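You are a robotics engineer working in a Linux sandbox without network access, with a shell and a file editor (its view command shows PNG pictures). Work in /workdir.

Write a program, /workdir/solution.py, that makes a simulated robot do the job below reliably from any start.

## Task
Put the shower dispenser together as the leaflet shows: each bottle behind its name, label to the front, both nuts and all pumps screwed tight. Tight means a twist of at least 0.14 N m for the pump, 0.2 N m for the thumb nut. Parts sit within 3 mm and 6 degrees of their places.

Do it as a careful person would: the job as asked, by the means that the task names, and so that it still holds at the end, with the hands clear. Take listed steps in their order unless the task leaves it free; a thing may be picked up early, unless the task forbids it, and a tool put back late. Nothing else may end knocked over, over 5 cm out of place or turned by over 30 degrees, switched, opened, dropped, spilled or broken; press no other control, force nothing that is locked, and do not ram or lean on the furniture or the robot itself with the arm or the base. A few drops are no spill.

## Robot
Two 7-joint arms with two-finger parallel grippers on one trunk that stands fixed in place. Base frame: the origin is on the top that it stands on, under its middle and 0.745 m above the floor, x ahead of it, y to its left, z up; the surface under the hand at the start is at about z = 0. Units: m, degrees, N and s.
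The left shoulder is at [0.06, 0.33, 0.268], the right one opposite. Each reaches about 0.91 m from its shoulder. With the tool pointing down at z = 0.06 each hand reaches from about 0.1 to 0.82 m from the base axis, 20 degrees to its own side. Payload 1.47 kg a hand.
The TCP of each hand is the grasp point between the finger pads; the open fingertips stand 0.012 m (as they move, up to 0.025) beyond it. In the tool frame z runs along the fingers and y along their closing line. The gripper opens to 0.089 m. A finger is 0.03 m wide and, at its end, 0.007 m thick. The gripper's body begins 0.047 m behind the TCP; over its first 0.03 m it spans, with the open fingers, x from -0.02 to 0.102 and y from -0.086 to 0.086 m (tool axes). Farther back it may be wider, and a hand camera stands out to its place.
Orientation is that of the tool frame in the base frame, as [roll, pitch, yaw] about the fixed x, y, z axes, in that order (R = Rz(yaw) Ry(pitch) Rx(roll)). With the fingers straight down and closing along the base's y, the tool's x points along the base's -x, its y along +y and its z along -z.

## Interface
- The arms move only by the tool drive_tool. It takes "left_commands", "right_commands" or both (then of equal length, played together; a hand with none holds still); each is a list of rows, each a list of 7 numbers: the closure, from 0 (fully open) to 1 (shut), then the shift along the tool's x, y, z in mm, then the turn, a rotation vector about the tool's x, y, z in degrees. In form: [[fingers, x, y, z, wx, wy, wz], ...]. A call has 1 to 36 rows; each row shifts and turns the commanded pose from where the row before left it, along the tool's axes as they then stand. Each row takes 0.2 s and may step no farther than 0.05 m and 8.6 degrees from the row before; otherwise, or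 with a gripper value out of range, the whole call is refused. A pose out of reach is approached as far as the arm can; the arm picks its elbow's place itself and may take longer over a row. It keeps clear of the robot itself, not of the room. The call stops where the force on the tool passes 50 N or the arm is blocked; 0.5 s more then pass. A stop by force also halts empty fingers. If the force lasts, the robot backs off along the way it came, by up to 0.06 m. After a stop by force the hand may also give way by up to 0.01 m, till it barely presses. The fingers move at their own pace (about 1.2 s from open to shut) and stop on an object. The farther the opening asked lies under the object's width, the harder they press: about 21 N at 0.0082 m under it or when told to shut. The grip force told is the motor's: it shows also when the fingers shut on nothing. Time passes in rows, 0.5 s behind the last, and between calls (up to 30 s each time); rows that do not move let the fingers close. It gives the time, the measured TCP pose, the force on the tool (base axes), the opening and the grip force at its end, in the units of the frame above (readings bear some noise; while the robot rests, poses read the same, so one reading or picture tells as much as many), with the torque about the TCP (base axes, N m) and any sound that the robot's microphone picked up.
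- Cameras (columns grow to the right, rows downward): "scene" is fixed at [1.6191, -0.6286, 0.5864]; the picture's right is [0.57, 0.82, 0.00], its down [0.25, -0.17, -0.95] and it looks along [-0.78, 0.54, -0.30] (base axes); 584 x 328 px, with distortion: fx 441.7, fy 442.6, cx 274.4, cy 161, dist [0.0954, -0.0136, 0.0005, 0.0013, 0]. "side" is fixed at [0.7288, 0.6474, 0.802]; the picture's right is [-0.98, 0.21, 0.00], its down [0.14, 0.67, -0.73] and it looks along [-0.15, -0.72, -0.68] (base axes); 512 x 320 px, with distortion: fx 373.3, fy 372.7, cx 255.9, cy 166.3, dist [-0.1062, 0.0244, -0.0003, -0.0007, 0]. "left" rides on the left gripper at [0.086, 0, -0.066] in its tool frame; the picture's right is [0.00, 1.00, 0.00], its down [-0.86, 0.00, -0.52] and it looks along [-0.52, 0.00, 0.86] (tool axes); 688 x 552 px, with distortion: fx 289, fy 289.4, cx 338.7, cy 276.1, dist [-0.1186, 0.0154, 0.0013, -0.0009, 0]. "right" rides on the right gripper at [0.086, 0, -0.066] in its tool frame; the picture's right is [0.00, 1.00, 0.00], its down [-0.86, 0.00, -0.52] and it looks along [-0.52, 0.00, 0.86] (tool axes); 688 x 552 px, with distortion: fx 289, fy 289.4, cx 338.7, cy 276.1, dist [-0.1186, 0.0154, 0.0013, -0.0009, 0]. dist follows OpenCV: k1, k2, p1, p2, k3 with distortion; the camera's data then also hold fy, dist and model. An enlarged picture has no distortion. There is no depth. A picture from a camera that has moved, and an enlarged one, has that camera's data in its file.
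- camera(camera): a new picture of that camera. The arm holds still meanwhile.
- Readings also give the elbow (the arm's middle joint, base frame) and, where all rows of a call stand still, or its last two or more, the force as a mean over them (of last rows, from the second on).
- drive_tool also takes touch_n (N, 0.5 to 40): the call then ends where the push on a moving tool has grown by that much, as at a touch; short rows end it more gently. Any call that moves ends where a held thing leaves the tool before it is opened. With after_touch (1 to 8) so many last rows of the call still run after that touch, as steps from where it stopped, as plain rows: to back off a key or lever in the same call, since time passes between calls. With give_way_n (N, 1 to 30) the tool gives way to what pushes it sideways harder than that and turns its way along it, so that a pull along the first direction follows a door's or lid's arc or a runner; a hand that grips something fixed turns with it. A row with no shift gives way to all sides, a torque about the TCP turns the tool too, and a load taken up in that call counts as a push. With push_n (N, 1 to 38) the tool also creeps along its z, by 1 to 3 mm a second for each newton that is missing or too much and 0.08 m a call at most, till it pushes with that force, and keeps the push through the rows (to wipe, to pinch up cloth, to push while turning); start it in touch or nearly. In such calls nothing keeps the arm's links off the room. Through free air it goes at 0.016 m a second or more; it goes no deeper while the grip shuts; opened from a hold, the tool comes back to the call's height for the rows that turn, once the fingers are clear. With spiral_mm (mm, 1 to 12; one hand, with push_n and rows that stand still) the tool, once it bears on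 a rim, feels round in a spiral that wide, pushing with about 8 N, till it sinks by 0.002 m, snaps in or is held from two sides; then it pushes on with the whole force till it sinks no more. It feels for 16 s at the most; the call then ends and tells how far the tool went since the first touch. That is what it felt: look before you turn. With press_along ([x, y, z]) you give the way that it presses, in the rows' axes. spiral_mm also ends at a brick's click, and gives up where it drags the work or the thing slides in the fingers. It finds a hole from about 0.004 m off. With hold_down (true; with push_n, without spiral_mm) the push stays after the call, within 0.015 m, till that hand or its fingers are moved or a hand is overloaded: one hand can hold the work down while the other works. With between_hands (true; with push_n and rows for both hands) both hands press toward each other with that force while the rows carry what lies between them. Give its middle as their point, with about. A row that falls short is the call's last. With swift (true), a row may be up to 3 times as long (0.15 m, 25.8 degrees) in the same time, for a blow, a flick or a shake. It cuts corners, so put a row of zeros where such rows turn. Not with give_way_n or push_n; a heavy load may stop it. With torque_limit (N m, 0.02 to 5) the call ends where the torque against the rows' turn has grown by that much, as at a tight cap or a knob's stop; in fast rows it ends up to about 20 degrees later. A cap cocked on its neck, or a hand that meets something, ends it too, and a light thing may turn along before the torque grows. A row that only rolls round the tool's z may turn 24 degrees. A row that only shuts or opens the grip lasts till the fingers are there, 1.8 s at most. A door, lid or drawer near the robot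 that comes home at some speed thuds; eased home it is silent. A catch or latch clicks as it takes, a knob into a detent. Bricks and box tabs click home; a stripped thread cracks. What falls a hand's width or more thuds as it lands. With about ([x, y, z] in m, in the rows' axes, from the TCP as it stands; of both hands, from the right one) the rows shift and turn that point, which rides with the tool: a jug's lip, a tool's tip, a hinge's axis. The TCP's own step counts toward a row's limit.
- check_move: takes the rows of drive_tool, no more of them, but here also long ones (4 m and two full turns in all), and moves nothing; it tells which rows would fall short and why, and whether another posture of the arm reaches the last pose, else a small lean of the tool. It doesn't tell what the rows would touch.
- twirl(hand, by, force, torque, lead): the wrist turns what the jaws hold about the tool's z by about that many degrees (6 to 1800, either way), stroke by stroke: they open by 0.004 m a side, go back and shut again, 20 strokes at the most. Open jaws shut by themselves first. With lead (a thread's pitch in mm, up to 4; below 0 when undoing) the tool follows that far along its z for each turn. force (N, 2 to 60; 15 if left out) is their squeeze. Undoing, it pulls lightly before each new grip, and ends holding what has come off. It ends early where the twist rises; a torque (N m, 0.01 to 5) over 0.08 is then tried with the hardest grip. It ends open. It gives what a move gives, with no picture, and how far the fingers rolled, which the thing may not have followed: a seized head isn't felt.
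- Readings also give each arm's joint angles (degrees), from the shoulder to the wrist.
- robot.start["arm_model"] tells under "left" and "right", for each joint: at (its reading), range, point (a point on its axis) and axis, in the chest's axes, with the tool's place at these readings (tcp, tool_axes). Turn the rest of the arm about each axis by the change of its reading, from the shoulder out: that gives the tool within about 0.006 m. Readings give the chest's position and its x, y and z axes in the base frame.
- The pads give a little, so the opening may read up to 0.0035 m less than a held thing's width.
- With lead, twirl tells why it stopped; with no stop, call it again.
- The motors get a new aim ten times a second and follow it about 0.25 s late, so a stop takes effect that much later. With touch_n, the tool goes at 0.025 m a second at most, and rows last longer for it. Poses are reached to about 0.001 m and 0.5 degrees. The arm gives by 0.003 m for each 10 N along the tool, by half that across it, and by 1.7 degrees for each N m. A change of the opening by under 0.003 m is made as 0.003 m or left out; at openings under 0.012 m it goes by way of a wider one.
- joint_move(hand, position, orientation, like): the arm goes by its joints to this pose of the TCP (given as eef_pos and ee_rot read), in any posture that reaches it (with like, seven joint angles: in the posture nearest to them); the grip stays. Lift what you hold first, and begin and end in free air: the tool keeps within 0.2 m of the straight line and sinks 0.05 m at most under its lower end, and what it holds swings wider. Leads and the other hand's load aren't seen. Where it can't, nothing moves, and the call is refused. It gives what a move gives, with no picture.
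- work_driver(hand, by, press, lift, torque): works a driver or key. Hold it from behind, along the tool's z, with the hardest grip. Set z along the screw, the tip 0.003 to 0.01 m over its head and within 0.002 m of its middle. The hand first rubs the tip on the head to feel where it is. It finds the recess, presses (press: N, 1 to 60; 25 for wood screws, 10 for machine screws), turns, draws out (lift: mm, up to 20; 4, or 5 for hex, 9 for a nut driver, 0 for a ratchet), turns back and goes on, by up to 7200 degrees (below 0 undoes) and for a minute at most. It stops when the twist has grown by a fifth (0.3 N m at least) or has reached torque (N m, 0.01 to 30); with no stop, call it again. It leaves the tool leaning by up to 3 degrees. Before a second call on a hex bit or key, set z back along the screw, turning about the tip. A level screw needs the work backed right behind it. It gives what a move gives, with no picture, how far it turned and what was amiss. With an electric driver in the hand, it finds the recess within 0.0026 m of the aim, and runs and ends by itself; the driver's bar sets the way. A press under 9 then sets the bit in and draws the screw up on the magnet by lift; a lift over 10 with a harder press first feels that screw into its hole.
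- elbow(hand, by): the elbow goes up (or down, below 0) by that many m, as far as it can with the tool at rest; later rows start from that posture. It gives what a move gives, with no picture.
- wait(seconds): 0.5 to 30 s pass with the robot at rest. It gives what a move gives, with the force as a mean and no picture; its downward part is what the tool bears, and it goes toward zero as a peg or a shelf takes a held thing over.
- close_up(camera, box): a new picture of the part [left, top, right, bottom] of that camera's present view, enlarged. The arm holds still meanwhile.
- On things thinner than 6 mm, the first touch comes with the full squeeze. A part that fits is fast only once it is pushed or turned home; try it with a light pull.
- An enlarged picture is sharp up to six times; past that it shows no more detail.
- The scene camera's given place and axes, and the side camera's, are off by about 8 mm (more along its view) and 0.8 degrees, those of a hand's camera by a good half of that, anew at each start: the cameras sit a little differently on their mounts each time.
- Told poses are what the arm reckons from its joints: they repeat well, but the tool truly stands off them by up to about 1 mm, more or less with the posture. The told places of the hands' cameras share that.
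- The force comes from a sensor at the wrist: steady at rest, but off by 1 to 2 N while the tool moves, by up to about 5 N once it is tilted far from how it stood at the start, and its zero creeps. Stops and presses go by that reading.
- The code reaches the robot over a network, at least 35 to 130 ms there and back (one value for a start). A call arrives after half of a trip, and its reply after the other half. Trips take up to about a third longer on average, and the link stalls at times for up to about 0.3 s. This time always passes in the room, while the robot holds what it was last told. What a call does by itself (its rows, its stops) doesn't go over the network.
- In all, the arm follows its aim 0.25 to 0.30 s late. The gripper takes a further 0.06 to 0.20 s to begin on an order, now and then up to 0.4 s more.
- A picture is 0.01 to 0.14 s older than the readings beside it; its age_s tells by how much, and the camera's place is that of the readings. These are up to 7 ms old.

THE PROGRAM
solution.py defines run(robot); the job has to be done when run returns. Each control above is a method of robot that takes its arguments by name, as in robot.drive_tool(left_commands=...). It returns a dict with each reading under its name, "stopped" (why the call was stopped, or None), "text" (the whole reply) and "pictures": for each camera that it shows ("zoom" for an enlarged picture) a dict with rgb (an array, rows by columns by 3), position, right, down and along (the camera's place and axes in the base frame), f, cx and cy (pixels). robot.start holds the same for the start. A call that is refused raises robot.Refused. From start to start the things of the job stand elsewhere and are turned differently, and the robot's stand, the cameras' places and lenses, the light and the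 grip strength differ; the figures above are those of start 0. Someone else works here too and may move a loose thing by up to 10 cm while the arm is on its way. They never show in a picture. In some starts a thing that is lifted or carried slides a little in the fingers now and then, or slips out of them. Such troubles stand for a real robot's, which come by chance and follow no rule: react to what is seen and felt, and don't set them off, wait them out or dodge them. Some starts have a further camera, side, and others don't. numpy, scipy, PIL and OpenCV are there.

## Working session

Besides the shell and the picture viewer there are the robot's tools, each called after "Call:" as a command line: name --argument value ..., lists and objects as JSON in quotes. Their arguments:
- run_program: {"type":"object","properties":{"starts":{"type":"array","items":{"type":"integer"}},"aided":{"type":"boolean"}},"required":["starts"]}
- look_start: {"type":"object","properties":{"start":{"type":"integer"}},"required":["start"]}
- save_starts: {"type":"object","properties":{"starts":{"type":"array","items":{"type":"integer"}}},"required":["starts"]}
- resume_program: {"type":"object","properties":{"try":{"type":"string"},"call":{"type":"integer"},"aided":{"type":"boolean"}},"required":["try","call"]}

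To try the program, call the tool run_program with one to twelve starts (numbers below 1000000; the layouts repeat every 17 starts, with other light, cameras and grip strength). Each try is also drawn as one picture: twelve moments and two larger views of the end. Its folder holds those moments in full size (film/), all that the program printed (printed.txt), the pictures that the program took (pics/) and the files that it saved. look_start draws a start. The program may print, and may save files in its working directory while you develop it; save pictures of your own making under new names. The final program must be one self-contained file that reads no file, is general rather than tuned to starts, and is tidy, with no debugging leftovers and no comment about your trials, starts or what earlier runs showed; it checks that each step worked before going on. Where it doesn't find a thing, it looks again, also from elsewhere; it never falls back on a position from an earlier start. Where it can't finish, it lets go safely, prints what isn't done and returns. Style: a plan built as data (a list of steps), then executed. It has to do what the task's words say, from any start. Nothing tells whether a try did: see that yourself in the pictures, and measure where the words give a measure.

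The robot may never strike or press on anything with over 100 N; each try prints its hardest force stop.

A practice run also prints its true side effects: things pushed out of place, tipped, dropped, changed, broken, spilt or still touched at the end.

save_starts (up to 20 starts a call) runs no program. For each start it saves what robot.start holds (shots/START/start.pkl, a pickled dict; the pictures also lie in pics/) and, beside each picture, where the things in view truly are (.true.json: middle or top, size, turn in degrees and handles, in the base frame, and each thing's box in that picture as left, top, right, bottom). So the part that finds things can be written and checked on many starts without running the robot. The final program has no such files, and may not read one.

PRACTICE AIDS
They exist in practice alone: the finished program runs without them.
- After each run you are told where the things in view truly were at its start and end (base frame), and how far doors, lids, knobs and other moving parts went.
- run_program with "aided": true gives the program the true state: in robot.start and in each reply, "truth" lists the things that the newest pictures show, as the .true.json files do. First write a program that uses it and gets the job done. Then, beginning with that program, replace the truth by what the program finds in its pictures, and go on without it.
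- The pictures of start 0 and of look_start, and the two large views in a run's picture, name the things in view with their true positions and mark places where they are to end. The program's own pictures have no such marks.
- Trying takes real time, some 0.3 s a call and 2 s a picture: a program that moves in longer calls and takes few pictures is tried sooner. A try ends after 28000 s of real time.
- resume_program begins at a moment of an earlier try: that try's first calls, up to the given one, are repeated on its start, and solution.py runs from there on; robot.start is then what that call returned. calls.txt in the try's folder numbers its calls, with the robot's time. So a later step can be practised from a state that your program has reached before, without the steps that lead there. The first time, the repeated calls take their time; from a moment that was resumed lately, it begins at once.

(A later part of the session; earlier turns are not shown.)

Call:
run_program --starts '[38,39,41,42,44,65,74,83]' --aided true

```text
start 38: the program ran to its end; ended at 1125 s after 639 calls; force stops 0; side effects: none; picture: runs/050_start38/film.png
truly, at the start (base frame, m): shampoo bottle middle [0.56, -0.288, 0.075], turned 96.0 degrees; shower gel bottle middle [0.47, -0.23, 0.075], turned 82.0 degrees; hand soap bottle middle [0.65, -0.346, 0.075], turned 94.0 degrees; locking bar middle [0.655, -0.03, 0.024], turned 90.0 degrees; pump middle [0.635, 0.247, 0.091], turned -180.0 degrees; pump middle [0.56, 0.247, 0.091], turned -180.0 degrees; pump middle [0.485, 0.247, 0.091], turned -180.0 degrees; thumb nut middle [0.662, 0.148, 0.017], turned -32.0 degrees; thumb nut middle [0.57, 0.16, 0.017], turned 90.0 degrees; shower dispenser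 leaflet middle [0.223, 0.019, 0.133], turned 86.0 degrees; dispenser holder middle [0.515, -0.03, 0.077], turned 90.0 degrees; beige work board middle [0.56, -0.03, 0.061], turned 90.0 degrees
truly, at the end (base frame, m): shampoo bottle middle [0.516, -0.1, 0.087], turned 90.0 degrees; shower gel bottle middle [0.515, -0.031, 0.087], turned 90.0 degrees; hand soap bottle middle [0.515, 0.04, 0.087], turned 91.0 degrees; locking bar middle [0.516, -0.031, 0.129], turned 90.0 degrees; pump middle [0.523, 0.04, 0.116], turned 89.0 degrees; pump middle [0.522, -0.031, 0.116], turned 88.0 degrees; pump middle [0.523, -0.1, 0.116], turned 87.0 degrees; thumb nut middle [0.515, -0.152, 0.146], turned -32.0 degrees; thumb nut middle [0.515, 0.092, 0.146], turned 153.0 degrees; shower dispenser leaflet middle [0.223, 0.019, 0.133], turned 86.0 degrees
[126] STAGED FALL of thumb nut 1 [0.659, 0.147, 0.069]
[126] set thumb nut 1 on its thread: the left hand did not arrive (the held thing left the tool)
[194] NOTE heard: thud
[196] STAGED FALL of pump 1 [0.503, 0.028, 0.296]
[196] set pump 1 on its thread: the left hand did not arrive (the held thing left the tool)
[369] NOTE heard: thud
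[371] STAGED FALL of pump 3 [0.519, 0.049, 0.297]
[371] set pump 3 on its thread: the left hand did not arrive (the held thing left the tool)
[451] set pump 3 on its thread: the fingers did not close on the pump 3
[492] set pump 3 on its thread: joint_move was refused: it found no way there; nothing moved
[639] The dispenser is put together.
[639] real time 1586 cpu 214 turned []

start 39: the program ran to its end; ended at 1111 s after 640 calls; force stops 0; side effects: none; picture: runs/050_start39/film.png
truly, at the start (base frame, m): shampoo bottle middle [0.574, -0.177, 0.075], turned 158.0 degrees; shower gel bottle middle [0.47, -0.13, 0.075], turned 82.0 degrees; hand soap bottle middle [0.658, -0.232, 0.075], turned 104.0 degrees; locking bar middle [0.655, 0.07, 0.024], turned 90.0 degrees; pump middle [0.635, 0.347, 0.091], turned -180.0 degrees; pump middle [0.56, 0.347, 0.091], turned -180.0 degrees; pump middle [0.485, 0.347, 0.091], turned -180.0 degrees; thumb nut middle [0.65, 0.26, 0.017], turned 90.0 degrees; thumb nut middle [0.57, 0.26, 0.017], turned 90.0 degrees; shower dispenser leaflet middle [0.261, 0.136, 0.133], turned 94.0 degrees; dispenser holder middle [0.515, 0.07, 0.077], turned 90.0 degrees; beige work board middle [0.56, 0.07, 0.061], turned 90.0 degrees
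truly, at the end (base frame, m): shampoo bottle middle [0.515, 0.0, 0.087], turned 90.0 degrees; shower gel bottle middle [0.515, 0.07, 0.087], turned 90.0 degrees; hand soap bottle middle [0.514, 0.14, 0.087], turned 90.0 degrees; locking bar middle [0.515, 0.07, 0.129], turned 90.0 degrees; pump middle [0.522, 0.139, 0.116], turned 87.0 degrees; pump middle [0.522, 0.07, 0.116], turned 85.0 degrees; pump middle [0.523, -0.001, 0.116], turned 87.0 degrees; thumb nut middle [0.515, -0.052, 0.146], turned 92.0 degrees; thumb nut middle [0.515, 0.192, 0.146], turned 168.0 degrees; shower dispenser leaflet middle [0.261, 0.136, 0.133], turned 94.0 degrees
[78] NOTE heard: thud
[80] STAGED FALL of shower gel bottle [0.493, -0.03, 0.303]
[80] stand the shower gel bottle behind its name: the right hand did not arrive (the held thing left the tool)
[176] STAGED FALL of thumb nut 2 [0.57, 0.26, 0.065]
[176] set thumb nut 2 on its thread: the left hand did not arrive (the held thing left the tool)
[229] NOTE heard: thud
[231] STAGED FALL of pump 1 [0.504, 0.127, 0.296]
[231] set pump 1 on its thread: the left hand did not arrive (the held thing left the tool)
[339] NOTE heard: thud
[341] STAGED FALL of pump 2 [0.541, 0.216, 0.295]
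[341] set pump 2 on its thread: the left hand did not arrive (the held thing left the tool)
[495] NOTE heard: thud
[497] STAGED FALL of pump 3 [0.54, 0.182, 0.295]
[497] set pump 3 on its thread: the left hand did not arrive (the held thing left the tool)
[640] The dispenser is put together.
[640] real time 1585 cpu 199 turned []

start 41: the program ran to its end; ended at 1194 s after 676 calls; force stops 0; side effects: none; picture: runs/050_start41/film.png
truly, at the start (base frame, m): shampoo bottle middle [0.56, -0.238, 0.075], turned 96.0 degrees; shower gel bottle middle [0.47, -0.18, 0.075], turned 82.0 degrees; hand soap bottle middle [0.635, -0.255, 0.075], turned 107.0 degrees; locking bar middle [0.655, 0.02, 0.024], turned 90.0 degrees; pump middle [0.635, 0.297, 0.091], turned -180.0 degrees; pump middle [0.56, 0.297, 0.091], turned -180.0 degrees; pump middle [0.485, 0.297, 0.091], turned -180.0 degrees; thumb nut middle [0.65, 0.21, 0.017], turned 90.0 degrees; thumb nut middle [0.57, 0.21, 0.017], turned 90.0 degrees; shower dispenser leaflet middle [0.204, 0.009, 0.133], turned 92.0 degrees; dispenser holder middle [0.515, 0.02, 0.077], turned 90.0 degrees; beige work board middle [0.56, 0.02, 0.061], turned 90.0 degrees
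truly, at the end (base frame, m): shampoo bottle middle [0.514, -0.05, 0.087], turned 90.0 degrees; shower gel bottle middle [0.516, 0.02, 0.087], turned 90.0 degrees; hand soap bottle middle [0.516, 0.091, 0.087], turned 90.0 degrees; locking bar middle [0.514, 0.02, 0.129], turned 90.0 degrees; pump middle [0.523, 0.091, 0.116], turned 86.0 degrees; pump middle [0.523, 0.02, 0.116], turned 89.0 degrees; pump middle [0.521, -0.05, 0.116], turned 88.0 degrees; thumb nut middle [0.515, -0.101, 0.146], turned -8.0 degrees; thumb nut middle [0.515, 0.143, 0.146], turned 158.0 degrees
[76] stand the shower gel bottle behind its name: the right hand did not arrive (stopped in row 7 (right hand): the held thing left the tool; the commanded pose is now the measured one)
[131] STAGED FALL of locking bar [0.514, 0.019, 0.189]
[131] lay the locking bar over the necks: the left hand did not arrive (the held thing left the tool)
[191] NOTE heard: thud | stopped in row 7 (left hand): the held thing left the tool; the commanded pose is now the measured one
[191] lay the locking bar over the necks: the left hand did not arrive (stopped in row 7 (left hand): the held thing left the tool; the commanded pose is now the measured one)
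[262] NOTE heard: thud
[264] STAGED FALL of pump 1 [0.499, 0.135, 0.296]
[264] set pump 1 on its thread: the left hand did not arrive (the held thing left the tool)
[482] NOTE heard: thud
[484] STAGED FALL of pump 3 [0.543, 0.136, 0.291]
[484] set pump 3 on its thread: the left hand did not arrive (the held thing left the tool)
[525] set pump 3 on its thread: the left hand did not arrive (it met something)
[676] The dispenser is put together.
[676] real time 1644 cpu 229 turned []

start 42: the program ran to its end; ended at 897 s after 506 calls; force stops 0; side effects: none; picture: runs/050_start42/film.png
truly, at the start (base frame, m): shampoo bottle middle [0.56, -0.288, 0.075], turned 96.0 degrees; shower gel bottle middle [0.47, -0.23, 0.075], turned 82.0 degrees; hand soap bottle middle [0.655, -0.363, 0.075], turned -168.0 degrees; locking bar middle [0.655, -0.03, 0.024], turned 90.0 degrees; pump middle [0.635, 0.247, 0.091], turned -180.0 degrees; pump middle [0.56, 0.247, 0.091], turned -180.0 degrees; pump middle [0.485, 0.247, 0.091], turned -180.0 degrees; thumb nut middle [0.65, 0.16, 0.017], turned 90.0 degrees; thumb nut middle [0.57, 0.16, 0.017], turned 90.0 degrees; dispenser holder middle [0.515, -0.03, 0.077], turned 90.0 degrees; shower dispenser leaflet middle [0.218, 0.013, 0.133], turned 94.0 degrees; beige work board middle [0.56, -0.03, 0.061], turned 90.0 degrees
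truly, at the end (base frame, m): shampoo bottle middle [0.516, -0.1, 0.087], turned 90.0 degrees; shower gel bottle middle [0.516, -0.031, 0.087], turned 90.0 degrees; hand soap bottle middle [0.516, 0.04, 0.087], turned 90.0 degrees; locking bar middle [0.515, -0.029, 0.129], turned 90.0 degrees; pump middle [0.523, 0.04, 0.116], turned 88.0 degrees; pump middle [0.523, -0.031, 0.116], turned 88.0 degrees; pump middle [0.523, -0.1, 0.116], turned 88.0 degrees; thumb nut middle [0.515, -0.152, 0.146], turned -1.0 degrees; thumb nut middle [0.515, 0.092, 0.146], turned 153.0 degrees; shower dispenser leaflet middle [0.218, 0.013, 0.133], turned 94.0 degrees
[63] NOTE heard: thud
[65] STAGED FALL of shampoo bottle [0.537, -0.194, 0.304]
[65] stand the shampoo bottle behind its name: the right hand did not arrive (the held thing left the tool)
[172] NOTE heard: thud
[174] STAGED FALL of locking bar [0.556, -0.03, 0.19]
[174] lay the locking bar over the necks: the right hand did not arrive (the held thing left the tool)
[271] STAGED FALL of thumb nut 2 [0.575, 0.157, 0.07]
[271] set thumb nut 2 on its thread: the left hand did not arrive (the held thing left the tool)
[362] NOTE heard: thud
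[364] STAGED FALL of pump 3 [0.534, 0.068, 0.295]
[364] set pump 3 on its thread: the left hand did not arrive (the held thing left the tool)
[506] The dispenser is put together.
[506] real time 1291 cpu 164 turned []

start 44: the program ran to its end; ended at 1144 s after 638 calls; force stops 0; side effects: none; picture: runs/050_start44/film.png
truly, at the start (base frame, m): shampoo bottle middle [0.517, -0.303, 0.075], turned -30.0 degrees; shower gel bottle middle [0.42, -0.23, 0.075], turned 82.0 degrees; hand soap bottle middle [0.614, -0.325, 0.075], turned -132.0 degrees; locking bar middle [0.605, -0.03, 0.024], turned 90.0 degrees; pump middle [0.585, 0.247, 0.091], turned -180.0 degrees; pump middle [0.51, 0.247, 0.091], turned -180.0 degrees; pump middle [0.435, 0.247, 0.091], turned -180.0 degrees; thumb nut middle [0.597, 0.179, 0.017], turned 99.0 degrees; thumb nut middle [0.538, 0.163, 0.017], turned 162.0 degrees; shower dispenser leaflet middle [0.193, 0.028, 0.133], turned 82.0 degrees; dispenser holder middle [0.465, -0.03, 0.077], turned 90.0 degrees; beige work board middle [0.51, -0.03, 0.061], turned 90.0 degrees
truly, at the end (base frame, m): shampoo bottle middle [0.464, -0.1, 0.087], turned 90.0 degrees; shower gel bottle middle [0.465, -0.03, 0.087], turned 91.0 degrees; hand soap bottle middle [0.466, 0.04, 0.087], turned 90.0 degrees; locking bar middle [0.465, -0.031, 0.129], turned 90.0 degrees; pump middle [0.473, 0.039, 0.116], turned 81.0 degrees; pump middle [0.473, -0.031, 0.116], turned 82.0 degrees; pump middle [0.471, -0.1, 0.116], turned 89.0 degrees; thumb nut middle [0.465, 0.092, 0.146], turned 159.0 degrees; thumb nut middle [0.465, -0.152, 0.146], turned -130.0 degrees; shower dispenser leaflet middle [0.193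, 0.028, 0.133], turned 82.0 degrees
[122] STAGED FALL of thumb nut 1 [0.538, 0.161, 0.068]
[122] set thumb nut 1 on its thread: the right hand did not arrive (the held thing left the tool)
[183] STAGED FALL of thumb nut 2 [0.6, 0.175, 0.069]
[183] set thumb nut 2 on its thread: the left hand did not arrive (the held thing left the tool)
[238] STAGED FALL of pump 1 [0.454, 0.027, 0.297]
[238] set pump 1 on its thread: the left hand did not arrive (the held thing left the tool)
[296] NOTE heard: thud
[298] STAGED FALL of pump 2 [0.476, 0.031, 0.297]
[298] set pump 2 on its thread: the left hand did not arrive (the held thing left the tool)
[454] NOTE heard: thud
[456] STAGED FALL of pump 3 [0.47, 0.047, 0.298]
[456] set pump 3 on its thread: the left hand did not arrive (the held thing left the tool)
[638] The dispenser is put together.
[638] real time 1604 cpu 229 turned []

start 65: the program ran to its end; ended at 1265 s after 696 calls; force stops 0; side effects: none; picture: runs/050_start65/film.png
truly, at the start (base frame, m): shampoo bottle middle [0.56, -0.288, 0.075], turned 96.0 degrees; shower gel bottle middle [0.47, -0.23, 0.075], turned 82.0 degrees; hand soap bottle middle [0.65, -0.346, 0.075], turned 94.0 degrees; locking bar middle [0.655, -0.03, 0.024], turned 90.0 degrees; pump middle [0.635, 0.247, 0.091], turned -180.0 degrees; pump middle [0.56, 0.247, 0.091], turned -180.0 degrees; pump middle [0.485, 0.247, 0.091], turned -180.0 degrees; thumb nut middle [0.65, 0.16, 0.017], turned 90.0 degrees; thumb nut middle [0.569, 0.142, 0.017], turned 69.0 degrees; shower dispenser leaflet middle [0.226, 0.042, 0.133], turned 95.0 degrees; dispenser holder middle [0.515, -0.03, 0.077], turned 90.0 degrees
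truly, at the end (base frame, m): shampoo bottle middle [0.513, -0.099, 0.087], turned 91.0 degrees; shower gel bottle middle [0.511, -0.029, 0.087], turned 91.0 degrees; hand soap bottle middle [0.511, 0.042, 0.087], turned 91.0 degrees; locking bar middle [0.512, -0.029, 0.129], turned 91.0 degrees; pump middle [0.518, 0.041, 0.116], turned 87.0 degrees; pump middle [0.507, 0.131, 0.023], turned -153.0 degrees; pump middle [0.52, -0.099, 0.116], turned 88.0 degrees; thumb nut middle [0.51, 0.093, 0.146], turned 106.0 degrees; thumb nut middle [0.512, -0.151, 0.146], turned 80.0 degrees; shower dispenser leaflet middle [0.226, 0.042, 0.133], turned 95.0 degrees
[64] stand the shampoo bottle behind its name: the right hand did not arrive (stopped in row 4 (right hand): the held thing left the tool; the commanded pose is now the measured one)
[98] stand the shower gel bottle behind its name: the right hand did not arrive (stopped in row 4 (right hand): the held thing left the tool; the commanded pose is now the measured one)
[137] STAGED FALL of hand soap bottle [0.65, -0.348, 0.29]
[137] stand the hand soap bottle behind its name: the right hand did not arrive (the held thing left the tool)
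[241] lay the locking bar over the necks: the right hand did not arrive (stopped in row 5 (right hand): the held thing left the tool; the commanded pose is now the measured one)
[263] lay the locking bar over the necks: the right hand did not arrive (stopped in row 5 (right hand): the held thing left the tool; the commanded pose is now the measured one)
[354] NOTE heard: thud
[356] STAGED FALL of pump 2 [0.539, 0.116, 0.296]
[356] set pump 2 on its thread: the left hand did not arrive (the held thing left the tool)
[394] set pump 2 on its thread: the left hand did not arrive (stopped in row 5 (left hand): the held thing left the tool; the commanded pose is now the measured one)
[429] set pump 2 on its thread: the fingers met something on the way to the pump 2
[463] set pump 2 on its thread: the fingers met something on the way to the pump 2
[497] set pump 2 on its thread: the fingers met something on the way to the pump 2
[531] set pump 2 on its thread: the fingers met something on the way to the pump 2
[565] set pump 2 on its thread: the fingers met something on the way to the pump 2
[566] GAVE UP set pump 2 on its thread
[573] NOTE heard: thud
[575] STAGED FALL of pump 3 [0.586, 0.166, 0.276]
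[575] set pump 3 on its thread: the left hand did not arrive (the held thing left the tool)
[634] set pump 3 on its thread: the tube of pump 3 does not go in
[696] The dispenser is put together.
[696] real time 1776 cpu 301 turned []

start 74: the program ran to its end; ended at 1342 s after 793 calls; force stops 0; side effects: none; picture: runs/050_start74/film.png
truly, at the start (base frame, m): shampoo bottle middle [0.263, -0.175, 0.075], turned 51.0 degrees; shower gel bottle middle [0.221, -0.064, 0.075], turned 56.0 degrees; hand soap bottle middle [0.286, -0.28, 0.075], turned 49.0 degrees; locking bar middle [0.513, -0.06, 0.024], turned 45.0 degrees; pump middle [0.695, 0.15, 0.091], turned 135.0 degrees; pump middle [0.642, 0.203, 0.091], turned 135.0 degrees; pump middle [0.588, 0.256, 0.091], turned 135.0 degrees; thumb nut middle [0.644, 0.093, 0.017], turned 11.0 degrees; thumb nut middle [0.587, 0.134, 0.017], turned 45.0 degrees; shower dispenser leaflet middle [0.269, 0.297, 0.133], turned 67.0 degrees; dispenser holder middle [0.414, 0.039, 0.077], turned 45.0 degrees; beige work board middle [0.445, 0.007, 0.061], turned 45.0 degrees
truly, at the end (base frame, m): shampoo bottle middle [0.363, -0.01, 0.087], turned 45.0 degrees; shower gel bottle middle [0.414, 0.039, 0.087], turned 46.0 degrees; hand soap bottle middle [0.463, 0.089, 0.087], turned 46.0 degrees; locking bar middle [0.413, 0.039, 0.129], turned 45.0 degrees; pump middle [0.468, 0.084, 0.116], turned 44.0 degrees; pump middle [0.6, 0.151, 0.039], turned 108.0 degrees; pump middle [0.557, 0.214, 0.072], turned 131.0 degrees; thumb nut middle [0.5, 0.125, 0.146], turned 125.0 degrees; thumb nut middle [0.327, -0.047, 0.146], turned 94.0 degrees; shower dispenser leaflet middle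 [0.269, 0.297, 0.133], turned 67.0 degrees
[95] NOTE heard: thud
[97] STAGED FALL of hand soap bottle [0.331, -0.188, 0.303]
[97] stand the hand soap bottle behind its name: the right hand did not arrive (the held thing left the tool)
[233] STAGED FALL of thumb nut 1 [0.587, 0.136, 0.065]
[233] set thumb nut 1 on its thread: the left hand did not arrive (the held thing left the tool)
[287] STAGED FALL of thumb nut 2 [0.643, 0.092, 0.068]
[287] set thumb nut 2 on its thread: the left hand did not arrive (the held thing left the tool)
[338] NOTE heard: thud
[340] STAGED FALL of pump 1 [0.52, 0.175, 0.295]
[340] set pump 1 on its thread: the left hand did not arrive (the held thing left the tool)
[386] set pump 1 on its thread: the fingers met something on the way to the pump 1
[420] set pump 1 on its thread: the fingers met something on the way to the pump 1
[454] set pump 1 on its thread: the fingers met something on the way to the pump 1
[488] set pump 1 on its thread: the fingers met something on the way to the pump 1
[522] set pump 1 on its thread: the fingers met something on the way to the pump 1
[556] set pump 1 on its thread: the fingers met something on the way to the pump 1
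[557] GAVE UP set pump 1 on its thread
[564] NOTE heard: thud
[566] STAGED FALL of pump 2 [0.522, 0.119, 0.298]
[566] set pump 2 on its thread: the left hand did not arrive (the held thing left the tool)
[600] set pump 2 on its thread: the fingers met something on the way to the pump 2
[634] set pump 2 on its thread: the fingers met something on the way to the pump 2
[668] set pump 2 on its thread: the fingers met something on the way to the pump 2
[702] set pump 2 on its thread: the fingers met something on the way to the pump 2
[736] set pump 2 on its thread: the fingers met something on the way to the pump 2
[770] set pump 2 on its thread: the fingers met something on the way to the pump 2
[771] GAVE UP set pump 2 on its thread
[793] The dispenser is put together.
[793] real time 1807 cpu 249 turned []

start 83: the program ran to its end; ended at 1605 s after 930 calls; force stops 0; side effects: none; picture: runs/050_start83/film.png
truly, at the start (base frame, m): shampoo bottle middle [0.671, -0.161, 0.075], turned 141.0 degrees; shower gel bottle middle [0.566, -0.184, 0.075], turned 127.0 degrees; hand soap bottle middle [0.775, -0.138, 0.075], turned 139.0 degrees; locking bar middle [0.555, 0.089, 0.024], turned 135.0 degrees; pump middle [0.345, 0.27, 0.091], turned -135.0 degrees; pump middle [0.292, 0.217, 0.091], turned -135.0 degrees; pump middle [0.239, 0.164, 0.091], turned -135.0 degrees; thumb nut middle [0.429, 0.225, 0.017], turned 180.0 degrees; thumb nut middle [0.361, 0.163, 0.017], turned 135.0 degrees; shower dispenser leaflet middle [0.271, -0.186, 0.076], turned 135.0 degrees; dispenser holder middle [0.456, -0.011, 0.077], turned 135.0 degrees; beige work board middle [0.488, 0.021, 0.061], turned 135.0 degrees
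truly, at the end (base frame, m): shampoo bottle middle [0.506, -0.06, 0.087], turned 135.0 degrees; shower gel bottle middle [0.456, -0.011, 0.087], turned 135.0 degrees; hand soap bottle middle [0.407, 0.038, 0.087], turned 135.0 degrees; locking bar middle [0.457, -0.01, 0.129], turned 135.0 degrees; pump middle [0.333, 0.174, 0.033], turned -23.0 degrees; pump middle [0.461, -0.006, 0.116], turned 133.0 degrees; pump middle [0.311, 0.072, 0.023], turned -89.0 degrees; thumb nut middle [0.543, -0.097, 0.146], turned 43.0 degrees; thumb nut middle [0.37, 0.076, 0.146], turned 142.0 degrees; shower dispenser leaflet middle [0.271, -0.187, 0.076], turned 135.0 degrees
[113] STAGED FALL of locking bar [0.554, 0.088, 0.191]
[113] lay the locking bar over the necks: the left hand did not arrive (the held thing left the tool)
[155] STAGED FALL of thumb nut 1 [0.429, 0.225, 0.067]
[155] set thumb nut 1 on its thread: the left hand did not arrive (the held thing left the tool)
[224] NOTE heard: thud
[226] STAGED FALL of pump 1 [0.386, 0.04, 0.297]
[226] set pump 1 on its thread: the left hand did not arrive (the held thing left the tool)
[314] set pump 1 on its thread: the pump 1 is not to be found
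[402] set pump 1 on its thread: the pump 1 is not to be found
[490] set pump 1 on its thread: the pump 1 is not to be found
[578] set pump 1 on its thread: the pump 1 is not to be found
[666] set pump 1 on its thread: the pump 1 is not to be found
[754] set pump 1 on its thread: the pump 1 is not to be found
[754] GAVE UP set pump 1 on its thread
[782] NOTE heard: thud
[784] STAGED FALL of pump 3 [0.394, 0.091, 0.29]
[784] set pump 3 on its thread: the left hand did not arrive (the held thing left the tool)
[808] set pump 3 on its thread: no hand can get the pump 3 to its place
[832] set pump 3 on its thread: no hand can get the pump 3 to its place
[856] set pump 3 on its thread: no hand can get the pump 3 to its place
[880] set pump 3 on its thread: no hand can get the pump 3 to its place
[904] set pump 3 on its thread: no hand can get the pump 3 to its place
[928] set pump 3 on its thread: no hand can get the pump 3 to its place
[928] GAVE UP set pump 3 on its thread
[930] The dispenser is put together.
[930] real time 2137 cpu 436 turned []
```

```bash
cd /workdir && ls && cat build.sh && wc -l src/*
```

```text
ba0.py
build.sh
c004.npy
dd.py
dev_bar.py
dev_behind.py
dev_drop.py
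dev_exp1.py
dev_exp2.py
dev_exp3.py
dev_exp4.py
dev_log.py
dev_nopump.py
dev_noscrew.py
dev_nuttest.py
dev_rack.py
dev_stage.py
dev_truth_bench.py
e10.py
e11.py
e12.py
e13.py
e14.py
e15.py
e16.py
e17.py
e18.py
e19.py
e2.py
e20.py
e21.py
e22.py
e23.py
e24.py
e25.py
e3.py
e5.py
e6.py
e7.py
e8.py
e9.py
ed1.py
falls.py
fk.py
lg.sh
lib0.py
lib1.py
m1.py
m2.py
m3.py
mock.py
mont.py
off.py
pics
runs
shots
solution.py
src
src_v1
src_v10
src_v11
src_v2
src_v3
src_v4
src_v5
src_v6
src_v7
src_v8
src_v9
st1.py
start0
t1.py
t10.py
t11.py
t12.py
t13.py
t14.py
t15.py
t16.py
t17.py
t18.py
t19.py
t2.py
t20.py
t21.py
t22.py
t23.py
t24.py
t25.py
t26.py
t3.py
t30.py
t31.py
t32.py
t33.py
t34.py
t35.py
t36.py
t37.py
t38.py
t39.py
t4.py
t40.py
t41.py
t42.py
t43.py
t44.py
t45.py
t46.py
t5.py
t50.py
t51.py
t52.py
t53.py
t54.py
t55.py
t6.py
t60.py
t61.py
t62.py
t63.py
t64.py
t65.py
t66.py
t67.py
t68.py
t69.py
t7.py
t70.py
t71.py
t72.py
t73.py
t74.py
t75.py
t76.py
t77.py
t78.py
t79.py
t8.py
t80.py
t81.py
t82.py
t83.py
t84.py
t85.py
t86.py
t87.py
t88.py
t9.py
truth_tab.py
v
vh.py
#!/bin/bash
cd /workdir; cat src/[a-g]_*.py "$@" > solution.py; python3 -c "import ast;ast.parse(open('solution.py').read())"; python3 -m pyflakes solution.py 2>/dev/null; wc -l solution.py
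   137 src/a_base.py
   211 src/b_arm.py
    93 src/c_space.py
   369 src/d_sight.py
   408 src/e_bench.py
   503 src/f_hands.py
   308 src/g_job.py
  2029 total
```

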